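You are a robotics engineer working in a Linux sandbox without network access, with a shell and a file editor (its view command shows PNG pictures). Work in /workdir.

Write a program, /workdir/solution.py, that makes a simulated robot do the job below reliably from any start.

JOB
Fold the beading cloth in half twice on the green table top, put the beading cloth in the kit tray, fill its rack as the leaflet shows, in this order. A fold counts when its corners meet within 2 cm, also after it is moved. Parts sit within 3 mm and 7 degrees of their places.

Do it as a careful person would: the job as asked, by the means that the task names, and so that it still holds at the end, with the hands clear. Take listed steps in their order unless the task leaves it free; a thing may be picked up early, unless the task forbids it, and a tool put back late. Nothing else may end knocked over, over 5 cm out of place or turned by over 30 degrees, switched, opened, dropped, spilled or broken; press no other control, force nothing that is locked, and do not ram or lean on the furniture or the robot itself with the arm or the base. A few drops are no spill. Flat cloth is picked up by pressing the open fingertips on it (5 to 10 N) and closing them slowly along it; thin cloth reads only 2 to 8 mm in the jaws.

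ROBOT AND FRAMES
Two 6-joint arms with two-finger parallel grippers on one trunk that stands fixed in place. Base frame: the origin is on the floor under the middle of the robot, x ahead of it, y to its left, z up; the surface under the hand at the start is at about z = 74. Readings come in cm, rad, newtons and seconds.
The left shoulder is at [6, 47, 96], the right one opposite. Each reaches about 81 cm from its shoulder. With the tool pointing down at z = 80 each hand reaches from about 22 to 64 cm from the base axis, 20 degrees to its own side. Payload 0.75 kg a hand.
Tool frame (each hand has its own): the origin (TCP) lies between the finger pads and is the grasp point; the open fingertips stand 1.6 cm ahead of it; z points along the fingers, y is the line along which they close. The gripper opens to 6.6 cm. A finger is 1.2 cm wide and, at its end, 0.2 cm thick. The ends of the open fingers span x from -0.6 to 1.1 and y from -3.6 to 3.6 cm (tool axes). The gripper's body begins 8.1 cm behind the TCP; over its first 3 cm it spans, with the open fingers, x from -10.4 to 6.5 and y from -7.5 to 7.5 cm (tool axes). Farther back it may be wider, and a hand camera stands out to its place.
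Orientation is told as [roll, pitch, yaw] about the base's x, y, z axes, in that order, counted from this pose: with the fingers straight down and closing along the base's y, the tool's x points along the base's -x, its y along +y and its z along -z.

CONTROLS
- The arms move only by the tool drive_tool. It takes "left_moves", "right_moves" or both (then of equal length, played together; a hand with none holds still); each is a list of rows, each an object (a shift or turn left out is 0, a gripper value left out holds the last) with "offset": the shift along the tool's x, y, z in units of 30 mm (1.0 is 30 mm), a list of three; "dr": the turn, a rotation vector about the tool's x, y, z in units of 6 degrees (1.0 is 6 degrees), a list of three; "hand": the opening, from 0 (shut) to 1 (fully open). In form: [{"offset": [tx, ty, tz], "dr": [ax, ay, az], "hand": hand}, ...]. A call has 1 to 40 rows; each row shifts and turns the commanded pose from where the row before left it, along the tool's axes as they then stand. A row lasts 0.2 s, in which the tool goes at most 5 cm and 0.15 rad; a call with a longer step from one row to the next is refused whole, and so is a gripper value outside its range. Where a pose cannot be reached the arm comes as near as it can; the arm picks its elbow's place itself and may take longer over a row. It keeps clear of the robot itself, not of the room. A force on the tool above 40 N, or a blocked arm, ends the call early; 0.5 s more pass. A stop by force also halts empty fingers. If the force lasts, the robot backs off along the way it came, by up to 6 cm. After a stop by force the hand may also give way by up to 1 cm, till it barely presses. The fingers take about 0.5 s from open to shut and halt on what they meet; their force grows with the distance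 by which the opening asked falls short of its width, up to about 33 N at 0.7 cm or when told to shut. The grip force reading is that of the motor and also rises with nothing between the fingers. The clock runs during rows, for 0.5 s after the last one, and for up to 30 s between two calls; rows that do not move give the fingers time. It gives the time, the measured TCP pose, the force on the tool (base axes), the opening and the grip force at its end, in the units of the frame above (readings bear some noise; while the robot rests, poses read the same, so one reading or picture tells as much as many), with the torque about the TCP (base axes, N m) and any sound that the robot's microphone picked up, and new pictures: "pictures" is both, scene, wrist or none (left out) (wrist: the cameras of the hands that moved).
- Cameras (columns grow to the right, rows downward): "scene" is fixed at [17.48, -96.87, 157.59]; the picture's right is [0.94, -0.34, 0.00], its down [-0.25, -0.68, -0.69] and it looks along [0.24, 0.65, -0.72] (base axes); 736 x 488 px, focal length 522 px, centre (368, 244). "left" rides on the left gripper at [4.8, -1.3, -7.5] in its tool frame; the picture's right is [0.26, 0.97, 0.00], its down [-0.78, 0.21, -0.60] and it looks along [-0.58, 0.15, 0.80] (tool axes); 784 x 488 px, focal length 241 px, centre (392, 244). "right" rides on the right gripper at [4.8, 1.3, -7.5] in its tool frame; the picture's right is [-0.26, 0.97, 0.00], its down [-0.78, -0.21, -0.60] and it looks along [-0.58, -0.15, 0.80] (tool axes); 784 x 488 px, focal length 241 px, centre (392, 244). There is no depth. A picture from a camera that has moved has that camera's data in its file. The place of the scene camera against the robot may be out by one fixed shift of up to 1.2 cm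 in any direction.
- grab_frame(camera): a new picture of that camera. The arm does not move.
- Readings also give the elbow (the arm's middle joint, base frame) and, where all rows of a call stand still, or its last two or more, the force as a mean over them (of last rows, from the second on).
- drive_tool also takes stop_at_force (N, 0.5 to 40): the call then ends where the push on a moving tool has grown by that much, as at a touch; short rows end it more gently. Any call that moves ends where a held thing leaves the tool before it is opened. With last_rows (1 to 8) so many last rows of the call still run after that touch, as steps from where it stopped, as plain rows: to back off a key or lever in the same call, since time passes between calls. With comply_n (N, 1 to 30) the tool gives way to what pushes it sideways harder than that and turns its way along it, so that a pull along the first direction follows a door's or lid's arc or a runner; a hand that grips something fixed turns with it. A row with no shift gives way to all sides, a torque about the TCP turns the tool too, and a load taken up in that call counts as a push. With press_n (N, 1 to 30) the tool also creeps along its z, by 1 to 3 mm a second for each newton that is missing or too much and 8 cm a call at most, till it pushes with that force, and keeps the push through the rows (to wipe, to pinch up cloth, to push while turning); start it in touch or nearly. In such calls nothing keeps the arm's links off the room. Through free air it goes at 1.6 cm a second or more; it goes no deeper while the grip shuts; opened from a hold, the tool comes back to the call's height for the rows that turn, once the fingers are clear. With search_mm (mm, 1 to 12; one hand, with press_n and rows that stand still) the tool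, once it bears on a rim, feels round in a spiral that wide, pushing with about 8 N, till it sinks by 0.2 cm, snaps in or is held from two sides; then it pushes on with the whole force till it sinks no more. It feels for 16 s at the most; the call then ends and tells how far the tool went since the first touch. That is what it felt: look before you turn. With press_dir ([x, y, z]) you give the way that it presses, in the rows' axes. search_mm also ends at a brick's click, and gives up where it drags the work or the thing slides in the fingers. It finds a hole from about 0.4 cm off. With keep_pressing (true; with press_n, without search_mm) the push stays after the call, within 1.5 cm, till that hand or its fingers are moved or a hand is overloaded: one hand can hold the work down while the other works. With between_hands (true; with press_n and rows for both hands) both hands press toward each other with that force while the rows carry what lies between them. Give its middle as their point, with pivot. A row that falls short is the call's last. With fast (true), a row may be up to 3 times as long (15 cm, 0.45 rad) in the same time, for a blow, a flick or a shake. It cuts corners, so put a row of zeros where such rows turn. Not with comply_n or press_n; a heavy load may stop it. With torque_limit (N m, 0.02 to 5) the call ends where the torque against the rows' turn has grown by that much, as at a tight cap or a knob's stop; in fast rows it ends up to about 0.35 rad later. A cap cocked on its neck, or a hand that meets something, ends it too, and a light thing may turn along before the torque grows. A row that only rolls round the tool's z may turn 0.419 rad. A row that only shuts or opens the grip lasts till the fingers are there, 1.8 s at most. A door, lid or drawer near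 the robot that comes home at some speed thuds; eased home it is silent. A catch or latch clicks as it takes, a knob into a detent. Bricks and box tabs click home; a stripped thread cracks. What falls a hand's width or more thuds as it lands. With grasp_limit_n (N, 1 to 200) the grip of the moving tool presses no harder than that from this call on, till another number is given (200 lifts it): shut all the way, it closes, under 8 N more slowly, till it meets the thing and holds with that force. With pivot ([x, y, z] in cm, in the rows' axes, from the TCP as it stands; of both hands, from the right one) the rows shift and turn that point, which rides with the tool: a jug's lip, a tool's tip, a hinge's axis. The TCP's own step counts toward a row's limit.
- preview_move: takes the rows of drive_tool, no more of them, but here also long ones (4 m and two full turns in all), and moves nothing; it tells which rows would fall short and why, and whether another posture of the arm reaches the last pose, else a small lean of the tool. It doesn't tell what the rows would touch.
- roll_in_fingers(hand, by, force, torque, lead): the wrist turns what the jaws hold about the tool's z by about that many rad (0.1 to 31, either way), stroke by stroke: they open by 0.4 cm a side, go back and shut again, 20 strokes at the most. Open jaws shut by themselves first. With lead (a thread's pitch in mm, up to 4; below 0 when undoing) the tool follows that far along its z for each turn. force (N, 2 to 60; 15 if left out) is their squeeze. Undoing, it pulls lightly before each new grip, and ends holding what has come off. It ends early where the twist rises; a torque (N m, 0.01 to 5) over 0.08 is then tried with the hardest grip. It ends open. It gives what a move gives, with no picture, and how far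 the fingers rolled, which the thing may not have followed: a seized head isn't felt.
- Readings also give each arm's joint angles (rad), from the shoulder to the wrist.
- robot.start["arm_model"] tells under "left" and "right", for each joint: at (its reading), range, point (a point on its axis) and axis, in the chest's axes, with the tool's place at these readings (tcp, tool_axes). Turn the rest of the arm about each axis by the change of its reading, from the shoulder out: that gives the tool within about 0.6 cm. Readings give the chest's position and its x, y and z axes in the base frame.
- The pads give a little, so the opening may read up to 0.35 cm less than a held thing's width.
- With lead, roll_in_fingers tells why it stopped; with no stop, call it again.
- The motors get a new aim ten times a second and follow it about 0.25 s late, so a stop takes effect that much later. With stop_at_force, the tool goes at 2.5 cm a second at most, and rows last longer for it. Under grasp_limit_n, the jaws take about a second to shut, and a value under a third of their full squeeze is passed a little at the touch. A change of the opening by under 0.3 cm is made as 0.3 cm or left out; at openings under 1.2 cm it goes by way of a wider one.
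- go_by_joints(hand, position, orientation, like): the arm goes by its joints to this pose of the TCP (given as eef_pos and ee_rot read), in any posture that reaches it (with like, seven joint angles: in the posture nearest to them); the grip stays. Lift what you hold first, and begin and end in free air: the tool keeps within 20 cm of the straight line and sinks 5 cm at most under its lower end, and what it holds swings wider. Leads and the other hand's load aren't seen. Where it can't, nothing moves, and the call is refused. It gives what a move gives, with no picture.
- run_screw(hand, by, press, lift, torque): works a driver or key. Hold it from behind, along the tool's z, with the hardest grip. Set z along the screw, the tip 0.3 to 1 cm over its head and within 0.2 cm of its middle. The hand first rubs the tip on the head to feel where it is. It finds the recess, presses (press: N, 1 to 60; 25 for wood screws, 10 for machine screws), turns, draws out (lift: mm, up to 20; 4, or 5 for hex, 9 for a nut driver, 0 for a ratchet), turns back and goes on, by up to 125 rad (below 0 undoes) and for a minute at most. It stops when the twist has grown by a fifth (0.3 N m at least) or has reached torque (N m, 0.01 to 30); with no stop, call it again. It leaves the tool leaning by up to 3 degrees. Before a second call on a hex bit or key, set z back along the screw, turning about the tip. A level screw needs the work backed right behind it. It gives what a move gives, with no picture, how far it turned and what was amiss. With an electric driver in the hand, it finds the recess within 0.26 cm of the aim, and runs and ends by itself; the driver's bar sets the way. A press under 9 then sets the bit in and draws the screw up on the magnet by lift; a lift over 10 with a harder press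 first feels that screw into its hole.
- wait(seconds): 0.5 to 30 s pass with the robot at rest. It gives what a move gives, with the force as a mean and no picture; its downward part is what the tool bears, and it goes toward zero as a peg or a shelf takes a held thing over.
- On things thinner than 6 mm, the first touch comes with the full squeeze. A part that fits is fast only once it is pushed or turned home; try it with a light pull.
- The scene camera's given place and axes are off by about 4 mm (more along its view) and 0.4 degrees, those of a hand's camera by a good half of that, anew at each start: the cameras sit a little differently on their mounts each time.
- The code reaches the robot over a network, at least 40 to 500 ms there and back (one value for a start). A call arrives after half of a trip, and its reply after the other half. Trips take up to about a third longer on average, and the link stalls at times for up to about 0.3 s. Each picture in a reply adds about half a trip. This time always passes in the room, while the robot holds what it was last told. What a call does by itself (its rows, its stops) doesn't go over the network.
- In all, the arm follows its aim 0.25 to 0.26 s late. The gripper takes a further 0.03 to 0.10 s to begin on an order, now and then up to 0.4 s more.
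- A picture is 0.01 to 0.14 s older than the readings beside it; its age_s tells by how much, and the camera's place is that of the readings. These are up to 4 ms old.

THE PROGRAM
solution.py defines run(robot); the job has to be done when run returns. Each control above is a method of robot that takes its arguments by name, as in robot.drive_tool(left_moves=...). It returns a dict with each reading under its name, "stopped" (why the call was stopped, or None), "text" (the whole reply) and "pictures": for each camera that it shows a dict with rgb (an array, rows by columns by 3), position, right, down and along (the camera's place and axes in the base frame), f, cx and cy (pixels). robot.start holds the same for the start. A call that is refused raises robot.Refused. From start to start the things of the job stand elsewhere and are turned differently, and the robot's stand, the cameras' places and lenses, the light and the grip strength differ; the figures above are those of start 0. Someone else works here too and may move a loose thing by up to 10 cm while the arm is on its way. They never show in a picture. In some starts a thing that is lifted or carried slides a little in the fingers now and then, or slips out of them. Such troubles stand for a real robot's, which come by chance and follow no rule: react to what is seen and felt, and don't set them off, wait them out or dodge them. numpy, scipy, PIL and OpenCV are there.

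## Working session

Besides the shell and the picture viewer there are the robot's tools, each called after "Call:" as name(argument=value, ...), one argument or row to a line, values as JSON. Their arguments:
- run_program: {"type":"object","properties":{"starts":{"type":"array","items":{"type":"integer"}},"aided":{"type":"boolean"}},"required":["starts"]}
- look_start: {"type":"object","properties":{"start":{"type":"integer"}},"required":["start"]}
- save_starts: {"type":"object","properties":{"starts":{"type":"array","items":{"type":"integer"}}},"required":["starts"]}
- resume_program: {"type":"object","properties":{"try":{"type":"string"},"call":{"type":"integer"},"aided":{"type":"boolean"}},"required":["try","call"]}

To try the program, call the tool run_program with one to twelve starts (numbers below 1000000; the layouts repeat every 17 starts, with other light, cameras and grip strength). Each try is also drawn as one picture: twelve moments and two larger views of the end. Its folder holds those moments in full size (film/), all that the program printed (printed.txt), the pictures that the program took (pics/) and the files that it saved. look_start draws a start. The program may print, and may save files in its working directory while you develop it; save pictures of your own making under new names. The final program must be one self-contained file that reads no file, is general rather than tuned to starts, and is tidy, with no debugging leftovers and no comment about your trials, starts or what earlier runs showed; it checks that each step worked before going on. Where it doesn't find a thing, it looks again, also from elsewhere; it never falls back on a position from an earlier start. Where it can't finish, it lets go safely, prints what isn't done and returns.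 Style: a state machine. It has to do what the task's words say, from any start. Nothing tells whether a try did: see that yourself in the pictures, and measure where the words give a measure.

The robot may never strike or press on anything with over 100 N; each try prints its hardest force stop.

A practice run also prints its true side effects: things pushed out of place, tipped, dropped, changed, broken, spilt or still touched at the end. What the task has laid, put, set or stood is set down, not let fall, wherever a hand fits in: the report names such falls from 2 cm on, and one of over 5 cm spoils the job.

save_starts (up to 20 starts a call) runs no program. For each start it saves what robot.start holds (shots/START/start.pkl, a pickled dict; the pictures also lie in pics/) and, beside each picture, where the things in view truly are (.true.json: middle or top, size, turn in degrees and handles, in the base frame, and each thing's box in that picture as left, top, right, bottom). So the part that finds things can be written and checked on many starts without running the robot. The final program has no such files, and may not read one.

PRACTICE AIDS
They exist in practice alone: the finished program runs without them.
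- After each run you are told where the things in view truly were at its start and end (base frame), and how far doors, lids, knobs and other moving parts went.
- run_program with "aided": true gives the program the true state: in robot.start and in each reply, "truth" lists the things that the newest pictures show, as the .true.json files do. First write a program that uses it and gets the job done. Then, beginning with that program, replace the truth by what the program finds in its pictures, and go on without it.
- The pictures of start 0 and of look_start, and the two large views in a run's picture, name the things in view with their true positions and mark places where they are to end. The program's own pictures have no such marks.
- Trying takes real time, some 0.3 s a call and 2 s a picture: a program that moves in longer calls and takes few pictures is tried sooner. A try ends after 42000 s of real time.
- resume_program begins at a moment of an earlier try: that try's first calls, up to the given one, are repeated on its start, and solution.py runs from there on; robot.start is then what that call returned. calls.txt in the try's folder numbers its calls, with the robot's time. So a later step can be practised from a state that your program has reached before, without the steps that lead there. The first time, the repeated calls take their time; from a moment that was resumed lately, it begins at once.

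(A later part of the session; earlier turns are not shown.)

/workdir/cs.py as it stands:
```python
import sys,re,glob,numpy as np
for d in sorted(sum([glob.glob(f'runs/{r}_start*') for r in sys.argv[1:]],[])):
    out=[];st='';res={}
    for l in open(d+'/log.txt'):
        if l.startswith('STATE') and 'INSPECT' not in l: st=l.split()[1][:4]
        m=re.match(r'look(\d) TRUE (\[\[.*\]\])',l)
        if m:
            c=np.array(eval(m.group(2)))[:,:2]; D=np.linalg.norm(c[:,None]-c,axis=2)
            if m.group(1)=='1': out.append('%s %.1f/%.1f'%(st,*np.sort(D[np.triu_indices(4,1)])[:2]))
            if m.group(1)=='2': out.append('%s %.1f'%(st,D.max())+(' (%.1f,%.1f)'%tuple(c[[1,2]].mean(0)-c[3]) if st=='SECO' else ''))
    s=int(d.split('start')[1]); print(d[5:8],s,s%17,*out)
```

Call:
run_program(
  starts=[8019,8020,8021,8022,8024,8026,8028,8029,8031,8032,8033,8034],
  aided=true,
)

```text
start 8019: the program ran to its end; ended at 521 s after 249 calls; force stops 0; side effects: none; picture: runs/051_start8019/film.png
truly, at the start (base frame, cm): beading cloth middle [38.5, -6.9, 74.1], its own corners [[20.7, 8.8, 74.1], [22.9, -23.5, 74.1], [55.2, -21.9, 74.1], [53.0, 10.3, 74.1]], 100% lying open; green table top top [49.5, -7.0, 74.0], turned -90.0 degrees; kit tray top [45.0, -40.5, 74.5], turned -90.0 degrees; sample tube middle [52.0, 35.1, 77.2], turned 145.0 degrees; sample tube middle [37.5, 31.7, 77.2], turned -78.0 degrees; sample tube middle [56.3, 22.1, 77.2], turned -84.0 degrees; needle case middle [26.5, 13.1, 77.2], turned -75.0 degrees; thread bobbin middle [36.5, 18.6, 75.1], turned 109.0 degrees; thread bobbin middle [37.9, 14.0, 75.1], turned 4.0 degrees; beeswax cake middle [45.7, 24.8, 75.7], turned 29.0 degrees; kit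 tray middle [41.0, -40.5, 77.5], turned -90.0 degrees
truly, at the end (base frame, cm): beading cloth middle [44.0, -40.8, 75.0], its own corners [[35.4, -33.6, 74.8], [35.7, -33.7, 74.9], [35.7, -34.2, 75.1], [35.9, -34.2, 74.6]], 27% lying open; green table top top [49.5, -7.0, 74.0], turned -90.0 degrees; kit tray top [45.1, -40.6, 74.5], turned -90.0 degrees; sample tube middle [28.5, -30.7, 77.8], turned 129.0 degrees; sample tube middle [28.5, -34.5, 77.8], turned -79.0 degrees; sample tube middle [28.6, -38.6, 77.8], turned -86.0 degrees; needle case middle [28.6, -42.2, 77.8], turned -47.0 degrees; thread bobbin middle [28.6, -46.0, 77.5], turned 123.0 degrees; thread bobbin middle [28.6, -46.0, 79.7], turned 16.0 degrees; beeswax cake middle [28.7, -50.2, 76.3], turned 28.0 degrees; kit tray middle [41.1, -40.6, 77.5], turned -90.0 degrees; leaflet middle [69.3, -39.0, 87.3], turned -91.0 degrees
The job is done.

start 8020: the program ran to its end; ended at 560 s after 228 calls; force stops 0; side effects: none; picture: runs/051_start8020/film.png
truly, at the start (base frame, cm): beading cloth middle [46.6, 9.9, 74.1], its own corners [[28.6, 25.4, 74.1], [31.2, -6.9, 74.1], [63.5, -4.9, 74.1], [60.9, 27.3, 74.1]], 100% lying open; green table top top [54.5, 8.0, 74.0], turned -90.0 degrees; kit tray top [50.0, -25.5, 74.5], turned -90.0 degrees; sample tube middle [63.4, 32.3, 77.2], turned -65.0 degrees; sample tube middle [36.7, 34.4, 77.2], turned 143.0 degrees; sample tube middle [28.7, 40.2, 77.2], turned -104.0 degrees; needle case middle [35.3, 43.7, 77.2], turned -66.0 degrees; thread bobbin middle [43.2, 38.9, 75.1], turned -78.0 degrees; thread bobbin middle [30.2, 34.4, 75.1], turned 158.0 degrees; beeswax cake middle [59.2, 39.1, 75.7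], turned -39.0 degrees; kit tray middle [46.0, -25.5, 77.5], turned -90.0 degrees
truly, at the end (base frame, cm): beading cloth middle [49.0, -25.7, 75.0], its own corners [[40.6, -17.9, 74.8], [41.3, -18.0, 74.9], [41.3, -18.8, 75.3], [41.0, -18.3, 74.6]], 27% lying open; green table top top [54.5, 8.0, 74.0], turned -90.0 degrees; kit tray top [50.0, -25.5, 74.5], turned -90.0 degrees; sample tube middle [33.5, -15.5, 77.8], turned -80.0 degrees; sample tube middle [33.5, -19.4, 77.8], turned 128.0 degrees; sample tube middle [33.4, -23.4, 77.8], turned -119.0 degrees; needle case middle [33.6, -27.0, 77.8], turned -96.0 degrees; thread bobbin middle [33.5, -30.7, 77.5], turned -91.0 degrees; thread bobbin middle [33.4, -30.7, 79.7], turned 159.0 degrees; beeswax cake middle [33.5, -35.0, 76.3], turned -54.0 degrees; kit tray middle [46.0, -25.5, 77.5], turned -90.0 degrees; leaflet middle [74.5, -28.5, 87.3], turned -89.0 degrees
The job is done.

start 8021: the program ran to its end; ended at 548 s after 260 calls; force stops 0; side effects: none; picture: runs/051_start8021/film.png
truly, at the start (base frame, cm): beading cloth middle [44.4, 4.0, 74.1], its own corners [[26.0, 18.9, 74.1], [29.6, -13.3, 74.1], [61.8, -10.2, 74.1], [58.1, 21.9, 74.1]], 100% lying open; green table top top [54.5, 3.0, 74.0], turned -90.0 degrees; kit tray top [50.0, -30.5, 74.5], turned -90.0 degrees; sample tube middle [50.7, 27.8, 77.2], turned 141.0 degrees; sample tube middle [29.4, 45.4, 77.2], turned 98.0 degrees; sample tube middle [34.8, 40.0, 77.2], turned -113.0 degrees; needle case middle [32.0, 23.4, 77.2], turned -117.0 degrees; thread bobbin middle [44.7, 44.1, 75.1], turned -136.0 degrees; thread bobbin middle [50.5, 37.8, 75.1], turned 80.0 degrees; beeswax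 cake middle [37.8, 28.7, 75.7], turned 38.0 degrees; kit tray middle [46.0, -30.5, 77.5], turned -90.0 degrees
truly, at the end (base frame, cm): beading cloth middle [48.4, -30.8, 75.0], its own corners [[40.5, -22.9, 74.8], [40.7, -23.2, 74.9], [40.8, -23.4, 75.2], [40.8, -23.5, 74.6]], 27% lying open; kit tray top [50.0, -30.7, 74.5], turned -90.0 degrees; sample tube middle [33.4, -20.9, 77.8], turned 141.0 degrees; sample tube middle [33.5, -24.8, 77.8], turned 68.0 degrees; sample tube middle [33.4, -28.7, 77.8], turned -128.0 degrees; needle case middle [33.6, -32.3, 77.8], turned -102.0 degrees; thread bobbin middle [33.5, -36.0, 77.5], turned -105.0 degrees; thread bobbin middle [33.6, -36.1, 79.7], turned 72.0 degrees; beeswax cake middle [33.6, -40.3, 76.3], turned 41.0 degrees; kit tray middle [46.0, -30.8, 77.5], turned -90.0 degrees; leaflet middle [74.7, -32.8, 87.3], turned -90.0 degrees
The job is done.

start 8022: the program ran to its end; ended at 558 s after 250 calls; force stops 0; side effects: none; picture: runs/051_start8022/film.png
truly, at the start (base frame, cm): beading cloth middle [46.3, -4.5, 74.1], its own corners [[27.9, 10.4, 74.1], [31.5, -21.8, 74.1], [63.7, -18.7, 74.1], [60.0, 13.4, 74.1]], 100% lying open; green table top top [54.5, -2.0, 74.0], turned -90.0 degrees; kit tray top [50.0, -35.5, 74.5], turned -90.0 degrees; sample tube middle [50.8, 26.3, 77.2], turned 79.0 degrees; sample tube middle [30.0, 39.1, 77.2], turned -110.0 degrees; sample tube middle [56.5, 24.2, 77.2], turned 105.0 degrees; needle case middle [45.8, 22.3, 77.2], turned -90.0 degrees; thread bobbin middle [60.4, 32.4, 75.1], turned 180.0 degrees; thread bobbin middle [49.6, 36.2, 75.1], turned -59.0 degrees; beeswax cake middle [39.6, 41.2, 75.7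], turned 174.0 degrees; kit tray middle [46.0, -35.5, 77.5], turned -90.0 degrees
truly, at the end (base frame, cm): beading cloth middle [49.0, -36.1, 75.0], its own corners [[41.0, -28.3, 74.8], [40.9, -28.7, 74.9], [40.9, -29.1, 75.2], [41.4, -28.8, 74.6]], 27% lying open; green table top top [54.5, -2.0, 74.0], turned -90.0 degrees; kit tray top [50.0, -35.6, 74.5], turned -90.0 degrees; sample tube middle [33.4, -25.7, 77.8], turned 80.0 degrees; sample tube middle [33.5, -29.6, 77.8], turned -126.0 degrees; sample tube middle [33.5, -33.5, 77.8], turned 119.0 degrees; needle case middle [33.5, -37.1, 77.8], turned -101.0 degrees; thread bobbin middle [33.4, -40.8, 77.5], turned 166.0 degrees; thread bobbin middle [33.4, -40.9, 79.7], turned -76.0 degrees; beeswax cake middle [33.5, -45.1, 76.3], turned 161.0 degrees; kit tray middle [46.0, -35.6, 77.5], turned -90.0 degrees
The job is done.

start 8024: the program ran to its end; ended at 511 s after 240 calls; force stops 0; side effects: none; picture: runs/051_start8024/film.png
truly, at the start (base frame, cm): beading cloth middle [44.0, -3.5, 74.1], its own corners [[25.8, 11.6, 74.1], [28.9, -20.6, 74.1], [61.1, -18.0, 74.1], [58.0, 14.2, 74.1]], 100% lying open; green table top top [54.5, -2.0, 74.0], turned -90.0 degrees; kit tray top [50.0, -35.5, 74.5], turned -90.0 degrees; sample tube middle [43.9, 29.5, 77.2], turned -24.0 degrees; sample tube middle [60.3, 28.6, 77.2], turned 61.0 degrees; sample tube middle [33.1, 22.4, 77.2], turned 148.0 degrees; needle case middle [43.4, 19.3, 77.2], turned -96.0 degrees; thread bobbin middle [27.0, 18.9, 75.1], turned 99.0 degrees; thread bobbin middle [48.9, 23.3, 75.1], turned 152.0 degrees; beeswax cake middle [55.8, 21.7, 75.7], turned -166.0 degrees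; kit tray middle [46.0, -35.5, 77.5], turned -90.0 degrees
truly, at the end (base frame, cm): beading cloth middle [48.6, -35.6, 75.0], its own corners [[40.7, -27.6, 74.8], [40.7, -28.1, 74.9], [40.7, -28.5, 75.2], [41.1, -28.1, 74.6]], 26% lying open; kit tray top [50.1, -35.6, 74.5], turned -90.0 degrees; sample tube middle [33.5, -25.6, 77.8], turned -21.0 degrees; sample tube middle [33.5, -29.6, 77.8], turned 43.0 degrees; sample tube middle [33.7, -33.4, 77.8], turned 162.0 degrees; needle case middle [33.6, -37.1, 77.8], turned -95.0 degrees; thread bobbin middle [33.6, -40.9, 77.5], turned 127.0 degrees; thread bobbin middle [33.6, -40.9, 79.7], turned 153.0 degrees; beeswax cake middle [33.6, -45.2, 76.3], turned -167.0 degrees; kit tray middle [46.1, -35.6, 77.5], turned -90.0 degrees; leaflet middle [74.0, -37.3, 87.3], turned -91.0 degrees
The job is done.

start 8026: the program ran to its end; ended at 577 s after 243 calls; force stops 0; side effects: none; picture: runs/051_start8026/film.png
truly, at the start (base frame, cm): beading cloth middle [38.9, 1.9, 74.1], its own corners [[21.8, 18.2, 74.1], [22.9, -14.2, 74.1], [55.2, -13.7, 74.1], [54.1, 18.6, 74.1]], 100% lying open; green table top top [49.5, 3.0, 74.0], turned -90.0 degrees; kit tray top [45.0, -30.5, 74.5], turned -90.0 degrees; sample tube middle [32.9, 26.0, 77.2], turned 72.0 degrees; sample tube middle [52.4, 30.8, 77.2], turned -77.0 degrees; sample tube middle [32.3, 40.4, 77.2], turned -54.0 degrees; needle case middle [37.2, 35.8, 77.2], turned -64.0 degrees; thread bobbin middle [37.5, 29.0, 75.1], turned 85.0 degrees; thread bobbin middle [44.9, 41.6, 75.1], turned 65.0 degrees; beeswax cake middle [36.6, 55.4, 75.7], turned 62.0 degrees; kit tray middle [41.0, -30.5, 77.5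], turned -90.0 degrees
truly, at the end (base frame, cm): beading cloth middle [43.9, -31.2, 75.0], its own corners [[36.0, -22.9, 74.8], [36.3, -23.1, 74.9], [36.5, -23.8, 75.1], [36.7, -23.6, 74.6]], 27% lying open; green table top top [49.5, 3.0, 74.0], turned -90.0 degrees; kit tray top [44.9, -30.6, 74.5], turned -90.0 degrees; sample tube middle [28.4, -20.6, 77.8], turned 82.0 degrees; sample tube middle [28.5, -24.5, 77.8], turned -93.0 degrees; sample tube middle [28.4, -28.4, 77.8], turned -60.0 degrees; needle case middle [28.3, -32.0, 77.8], turned -81.0 degrees; thread bobbin middle [28.4, -35.8, 77.5], turned 78.0 degrees; thread bobbin middle [28.5, -35.7, 79.7], turned 35.0 degrees; beeswax cake middle [28.4, -40.0, 76.3], turned 18.0 degrees; kit tray middle [40.9, -30.6, 77.5], turned -90.0 degrees; leaflet middle [69.4, -31.2, 87.3], turned -91.0 degrees
The job is done.

start 8028: the program ran to its end; ended at 551 s after 238 calls; force stops 0; side effects: none; picture: runs/051_start8028/film.png
truly, at the start (base frame, cm): beading cloth middle [44.9, -0.8, 74.1], its own corners [[27.8, 15.5, 74.1], [28.8, -16.8, 74.1], [61.1, -16.4, 74.1], [60.1, 15.9, 74.1]], 100% lying open; green table top top [54.5, -2.0, 74.0], turned -90.0 degrees; kit tray top [50.0, -35.5, 74.5], turned -90.0 degrees; sample tube middle [32.6, 49.4, 77.2], turned -91.0 degrees; sample tube middle [34.0, 26.2, 77.2], turned 34.0 degrees; sample tube middle [37.0, 38.4, 77.2], turned -169.0 degrees; needle case middle [47.4, 19.1, 77.2], turned -80.0 degrees; thread bobbin middle [37.8, 47.8, 75.1], turned -40.0 degrees; thread bobbin middle [43.0, 23.6, 75.1], turned -31.0 degrees; beeswax cake middle [56.9, 22.9, 75.7], turned -15.0 degrees; kit tray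 middle [46.0, -35.5, 77.5], turned -90.0 degrees
truly, at the end (base frame, cm): beading cloth middle [48.7, -35.2, 75.0], its own corners [[40.2, -27.7, 74.8], [40.4, -28.1, 74.9], [40.3, -29.0, 75.2], [40.6, -28.1, 74.6]], 26% lying open; green table top top [54.5, -2.0, 74.0], turned -90.0 degrees; kit tray top [50.0, -35.6, 74.5], turned -90.0 degrees; sample tube middle [33.5, -25.7, 77.8], turned -121.0 degrees; sample tube middle [33.5, -29.6, 77.8], turned 36.0 degrees; sample tube middle [33.5, -33.5, 77.8], turned 178.0 degrees; needle case middle [33.5, -37.2, 77.8], turned -81.0 degrees; thread bobbin middle [33.5, -40.9, 77.5], turned -69.0 degrees; thread bobbin middle [33.5, -40.9, 79.7], turned -30.0 degrees; beeswax cake middle [33.5, -45.2, 76.3], turned -14.0 degrees; kit tray middle [46.0, -35.6, 77.5], turned -90.0 degrees; leaflet middle [74.5, -33.6, 87.3], turned -89.0 degrees
The job is done.

start 8029: the program ran to its end; ended at 658 s after 266 calls; force stops 0; side effects: none; picture: runs/051_start8029/film.png
truly, at the start (base frame, cm): beading cloth middle [44.7, -4.2, 74.1], its own corners [[28.2, 12.7, 74.1], [28.1, -19.7, 74.1], [60.4, -20.3, 74.1], [60.5, 11.9, 74.1]], 100% lying open; green table top top [54.5, -2.0, 74.0], turned -90.0 degrees; kit tray top [50.0, -35.5, 74.5], turned -90.0 degrees; sample tube middle [61.6, 25.1, 77.2], turned -39.0 degrees; sample tube middle [36.2, 20.5, 77.2], turned -32.0 degrees; sample tube middle [34.7, 45.3, 77.2], turned -157.0 degrees; needle case middle [44.9, 35.3, 77.2], turned -100.0 degrees; thread bobbin middle [27.2, 17.8, 75.1], turned -12.0 degrees; thread bobbin middle [55.8, 37.7, 75.1], turned -144.0 degrees; beeswax cake middle [32.0, 28.9,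 75.7], turned 170.0 degrees; kit tray middle [46.0, -35.5, 77.5], turned -90.0 degrees
truly, at the end (base frame, cm): beading cloth middle [48.4, -36.3, 75.0], its own corners [[40.2, -28.5, 74.8], [40.5, -28.9, 74.9], [40.5, -29.5, 75.1], [40.6, -28.9, 74.6]], 26% lying open; green table top top [54.5, -2.0, 74.0], turned -90.0 degrees; kit tray top [49.5, -35.7, 74.5], turned -90.0 degrees; sample tube middle [33.0, -25.8, 77.8], turned -54.0 degrees; sample tube middle [33.1, -29.7, 77.8], turned -17.0 degrees; sample tube middle [32.9, -33.6, 77.8], turned 173.0 degrees; needle case middle [33.0, -37.2, 77.8], turned -126.0 degrees; thread bobbin middle [33.1, -41.0, 77.5], turned 18.0 degrees; thread bobbin middle [33.0, -41.0, 79.7], turned -158.0 degrees; beeswax cake middle [33.0, -45.3, 76.3], turned 170.0 degrees; kit tray middle [45.5, -35.7, 77.5], turned -90.0 degrees; leaflet middle [74.2, -27.9, 87.3], turned -90.0 degrees
The job is done.

start 8031: the program ran to its end; ended at 561 s after 254 calls; force stops 0; side effects: none; picture: runs/051_start8031/film.png
truly, at the start (base frame, cm): beading cloth middle [46.6, -0.1, 74.1], its own corners [[28.6, 15.4, 74.1], [31.2, -16.9, 74.1], [63.5, -14.9, 74.1], [60.9, 17.3, 74.1]], 100% lying open; green table top top [54.5, -2.0, 74.0], turned -90.0 degrees; kit tray top [50.0, -35.5, 74.5], turned -90.0 degrees; sample tube middle [40.7, 50.4, 77.2], turned -14.0 degrees; sample tube middle [37.3, 21.2, 77.2], turned -54.0 degrees; sample tube middle [32.3, 37.8, 77.2], turned -124.0 degrees; needle case middle [42.7, 29.5, 77.2], turned -59.0 degrees; thread bobbin middle [55.3, 24.5, 75.1], turned -157.0 degrees; thread bobbin middle [45.2, 18.4, 75.1], turned -110.0 degrees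; beeswax cake middle [29.3, 24.5, 75.7], turned 165.0 degrees; kit tray middle [46.0, -35.5, 77.5], turned -90.0 degrees
truly, at the end (base frame, cm): beading cloth middle [49.0, -35.7, 75.0], its own corners [[40.6, -28.0, 74.8], [40.8, -28.4, 74.9], [40.8, -29.2, 75.2], [40.9, -28.5, 74.6]], 27% lying open; green table top top [54.5, -2.0, 74.0], turned -90.0 degrees; kit tray top [50.1, -35.5, 74.5], turned -90.0 degrees; sample tube middle [33.5, -25.6, 77.8], turned -44.0 degrees; sample tube middle [33.6, -29.5, 77.8], turned -38.0 degrees; sample tube middle [33.5, -33.4, 77.8], turned -138.0 degrees; needle case middle [33.5, -37.1, 77.8], turned -60.0 degrees; thread bobbin middle [33.6, -40.8, 77.5], turned -157.0 degrees; thread bobbin middle [33.6, -40.8, 79.7], turned -109.0 degrees; beeswax cake middle [33.5, -45.1, 76.3], turned -178.0 degrees; kit tray middle [46.1, -35.6, 77.5], turned -90.0 degrees
The job is done.

start 8032: the program ran to its end; ended at 502 s after 242 calls; force stops 0; side effects: none; picture: runs/051_start8032/film.png
truly, at the start (base frame, cm): beading cloth middle [44.5, -3.1, 74.1], its own corners [[25.3, 10.8, 74.1], [30.6, -21.1, 74.1], [62.6, -16.4, 74.1], [57.2, 15.5, 74.1]], 100% lying open; green table top top [54.5, -2.0, 74.0], turned -90.0 degrees; kit tray top [50.0, -35.5, 74.5], turned -90.0 degrees; sample tube middle [35.0, 50.1, 77.2], turned 29.0 degrees; sample tube middle [27.0, 29.7, 77.2], turned 101.0 degrees; sample tube middle [38.7, 22.6, 77.2], turned -30.0 degrees; needle case middle [44.3, 35.8, 77.2], turned -113.0 degrees; thread bobbin middle [44.5, 44.1, 75.1], turned -5.0 degrees; thread bobbin middle [32.0, 31.2, 75.1], turned 139.0 degrees; beeswax cake middle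 [37.8, 35.9, 75.7], turned -123.0 degrees; kit tray middle [46.0, -35.5, 77.5], turned -90.0 degrees
truly, at the end (base frame, cm): beading cloth middle [48.8, -34.9, 75.0], its own corners [[40.5, -27.2, 74.8], [40.6, -27.7, 75.0], [40.6, -28.4, 75.1], [40.9, -27.6, 74.6]], 27% lying open; green table top top [54.5, -2.0, 74.0], turned -90.0 degrees; kit tray top [50.0, -35.5, 74.5], turned -90.0 degrees; sample tube middle [33.6, -25.5, 77.8], turned -1.0 degrees; sample tube middle [33.4, -29.4, 77.8], turned 117.0 degrees; sample tube middle [33.5, -33.2, 77.8], turned -29.0 degrees; needle case middle [33.5, -36.9, 77.8], turned -128.0 degrees; thread bobbin middle [33.4, -40.7, 77.5], turned -35.0 degrees; thread bobbin middle [33.5, -40.8, 79.7], turned 139.0 degrees; beeswax cake middle [33.4, -45.0, 76.3], turned -138.0 degrees; kit tray middle [46.0, -35.5, 77.5], turned -90.0 degrees; leaflet middle [73.9, -37.5, 87.3], turned -92.0 degrees
The job is done.

start 8033: the program ran to its end; ended at 568 s after 274 calls; force stops 0; side effects: none; picture: runs/051_start8033/film.png
truly, at the start (base frame, cm): beading cloth middle [45.6, -4.1, 74.1], its own corners [[28.5, 12.1, 74.1], [29.6, -20.2, 74.1], [61.9, -19.6, 74.1], [60.8, 12.6, 74.1]], 100% lying open; green table top top [54.5, -2.0, 74.0], turned -90.0 degrees; kit tray top [50.0, -35.5, 74.5], turned -90.0 degrees; sample tube middle [45.8, 21.4, 77.2], turned 45.0 degrees; sample tube middle [60.5, 28.2, 77.2], turned -156.0 degrees; sample tube middle [44.8, 40.4, 77.2], turned -116.0 degrees; needle case middle [44.6, 35.2, 77.2], turned -120.0 degrees; thread bobbin middle [51.8, 51.7, 75.1], turned 119.0 degrees; thread bobbin middle [43.1, 28.7, 75.1], turned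 -154.0 degrees; beeswax cake middle [31.9, 41.1, 75.7], turned 45.0 degrees; kit tray middle [46.0, -35.5, 77.5], turned -90.0 degrees
truly, at the end (base frame, cm): beading cloth middle [49.3, -35.8, 75.0], its own corners [[41.5, -27.8, 74.8], [41.4, -28.3, 74.9], [41.2, -28.8, 75.0], [41.9, -28.4, 74.6]], 27% lying open; green table top top [54.5, -2.0, 74.0], turned -90.0 degrees; kit tray top [50.1, -35.5, 74.5], turned -90.0 degrees; sample tube middle [33.7, -25.5, 77.8], turned 45.0 degrees; sample tube middle [33.7, -29.5, 77.8], turned -170.0 degrees; sample tube middle [33.6, -33.3, 77.8], turned -131.0 degrees; needle case middle [33.7, -37.1, 77.8], turned -135.0 degrees; thread bobbin middle [33.6, -40.8, 77.5], turned 89.0 degrees; thread bobbin middle [33.7, -40.7, 79.7], turned -174.0 degrees; beeswax cake middle [33.7, -45.1, 76.3], turned 29.0 degrees; kit tray middle [46.1, -35.5, 77.5], turned -90.0 degrees; leaflet middle [74.2, -33.6, 87.3], turned -88.0 degrees
The job is done.

start 8034: the program ran to its end; ended at 564 s after 250 calls; force stops 0; side effects: none; picture: runs/051_start8034/film.png
truly, at the start (base frame, cm): beading cloth middle [51.6, 9.9, 74.1], its own corners [[33.6, 25.4, 74.1], [36.2, -6.9, 74.1], [68.5, -4.9, 74.1], [65.9, 27.3, 74.1]], 100% lying open; green table top top [59.5, 8.0, 74.0], turned -90.0 degrees; kit tray top [55.0, -25.5, 74.5], turned -90.0 degrees; sample tube middle [44.2, 35.5, 77.2], turned 123.0 degrees; sample tube middle [41.8, 28.5, 77.2], turned 164.0 degrees; sample tube middle [56.7, 31.7, 77.2], turned -134.0 degrees; needle case middle [33.1, 35.3, 77.2], turned -56.0 degrees; thread bobbin middle [35.2, 27.9, 75.1], turned 140.0 degrees; thread bobbin middle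 [59.7, 55.6, 75.1], turned 47.0 degrees; beeswax cake middle [36.7, 45.4, 75.7], turned -88.0 degrees; kit tray middle [51.0, -25.5, 77.5], turned -90.0 degrees
truly, at the end (base frame, cm): beading cloth middle [54.0, -26.0, 75.0], its own corners [[46.9, -17.9, 74.8], [46.5, -17.3, 74.9], [46.0, -18.1, 75.1], [47.1, -18.9, 74.6]], 28% lying open; green table top top [59.5, 8.0, 74.0], turned -90.0 degrees; kit tray top [55.0, -25.5, 74.5], turned -90.0 degrees; sample tube middle [38.5, -15.5, 77.8], turned 109.0 degrees; sample tube middle [38.6, -19.5, 77.8], turned 163.0 degrees; sample tube middle [38.4, -23.4, 77.8], turned -143.0 degrees; needle case middle [38.5, -27.1, 77.8], turned -56.0 degrees; thread bobbin middle [38.6, -30.8, 77.5], turned 138.0 degrees; thread bobbin middle [38.6, -30.8, 79.7], turned 3.0 degrees; beeswax cake middle [38.5, -35.1, 76.3], turned -118.0 degrees; kit tray middle [51.0, -25.5, 77.5], turned -90.0 degrees
The job is done.
```

```bash
cd /workdir; ls; wc -l src/*; du -sh .
```

```text
F.pkl
__pycache__
build.py
count
crop.py
cs.py
dev
e1.py
e10.py
e11.py
e12.py
e13.py
e14.py
e15.py
e16.py
e17.py
e18.py
e19.py
e2.py
e20.py
e21.py
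e22.py
e23.py
e24.py
e25.py
e26.py
e27.py
e28.py
e3.py
e4.py
e5.py
e6.py
e7.py
e8.py
e9.py
ed.py
f1.py
g.sh
greens.pkl
last.sh
lg.sh
lint.py
modes.pkl
mont.py
pick.py
pics
poses.pkl
runs
s2.py
sc.py
shots
smoke.py
solution.py
src
src_ctx10
src_ctx11
src_ctx12
src_ctx7
src_ctx9
start0
summ.py
t1.py
t10.py
t11.py
t12.py
t13.py
t14.py
t15.py
t16.py
t17.py
t18.py
t19.py
t2.py
t20.py
t21.py
t22.py
t23.py
t24.py
t25.py
t26.py
t27.py
t28.py
t29.py
t3.py
t30.py
t31.py
t32.py
t33.py
t34.py
t35.py
t36.py
t37.py
t38.py
t4.py
t40.py
t41.py
t42.py
t43.py
t44.py
t45.py
t46.py
t47.py
t48.py
t49.py
t5.py
t50.py
t51.py
t52.py
t53.py
t54.py
t55.py
t56.py
t57.py
t58.py
t59.py
t6.py
t60.py
t61.py
t62.py
t63.py
t64.py
t65.py
t66.py
t67.py
t68.py
t7.py
t8.py
t9.py
tab.py
v
vv.py
white.pkl
world.pkl
   215 src/a_base.py
   174 src/b_view.py
   236 src/c_world.py
   193 src/d_rig.py
    87 src/e_cloth.py
   266 src/f_parts.py
   286 src/g_fold.py
   314 src/h_handle.py
   224 src/i_job.py
  1995 total
11G	.
```

```bash
cd /workdir; python3 cs.py 051; grep -h -E "REACH|EVENT|SHORT|UNDONE|CRASH" runs/051*/log.txt | head -80
```

```text
051 8019 12 FIRS 0.9/1.1 SECO 1.3 (0.2,1.1) STOW 0.9
051 8020 13 FIRS 0.9/0.9 SECO 1.4 (0.5,1.0) MAKE 1.4 STOW 1.1
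051 8021 14 FIRS 0.9/0.9 SECO 1.1 (0.1,0.9) MAKE 1.1 STOW 0.6
051 8022 15 FIRS 0.9/0.9 SECO 0.9 (-0.2,0.7) MAKE 1.0 STOW 0.8
051 8024 0 FIRS 0.8/0.9 SECO 0.9 (-0.2,0.5) MAKE 0.9 STOW 0.9
051 8026 2 FIRS 0.9/1.0 SECO 1.2 (-0.1,1.0) MAKE 1.2 STOW 1.0
051 8028 4 FIRS 0.8/0.9 SECO 0.9 (-0.1,0.6) MAKE 0.9 STOW 1.3
051 8029 5 FIRS 0.8/0.8 SECO 0.7 (0.1,0.5) MAKE 0.8 STOW 1.0
051 8031 7 FIRS 0.8/0.9 SECO 0.9 (0.1,0.7) MAKE 0.9 MAKE 1.0 STOW 1.2
051 8032 8 FIRS 0.9/0.9 SECO 0.9 (-0.1,0.4) MAKE 0.9 MAKE 0.9 STOW 1.2
051 8033 9 FIRS 0.9/1.0 SECO 0.9 (-0.3,0.6) MAKE 0.9 STOW 0.9
051 8034 10 FIRS 0.9/1.0 SECO 2.1 (-0.9,1.5) MAKE 2.0 STOW 1.8
UNDONE []
UNDONE []
UNDONE []
UNDONE []
UNDONE []
UNDONE []
UNDONE []
UNDONE []
UNDONE []
UNDONE []
UNDONE []
UNDONE []
```

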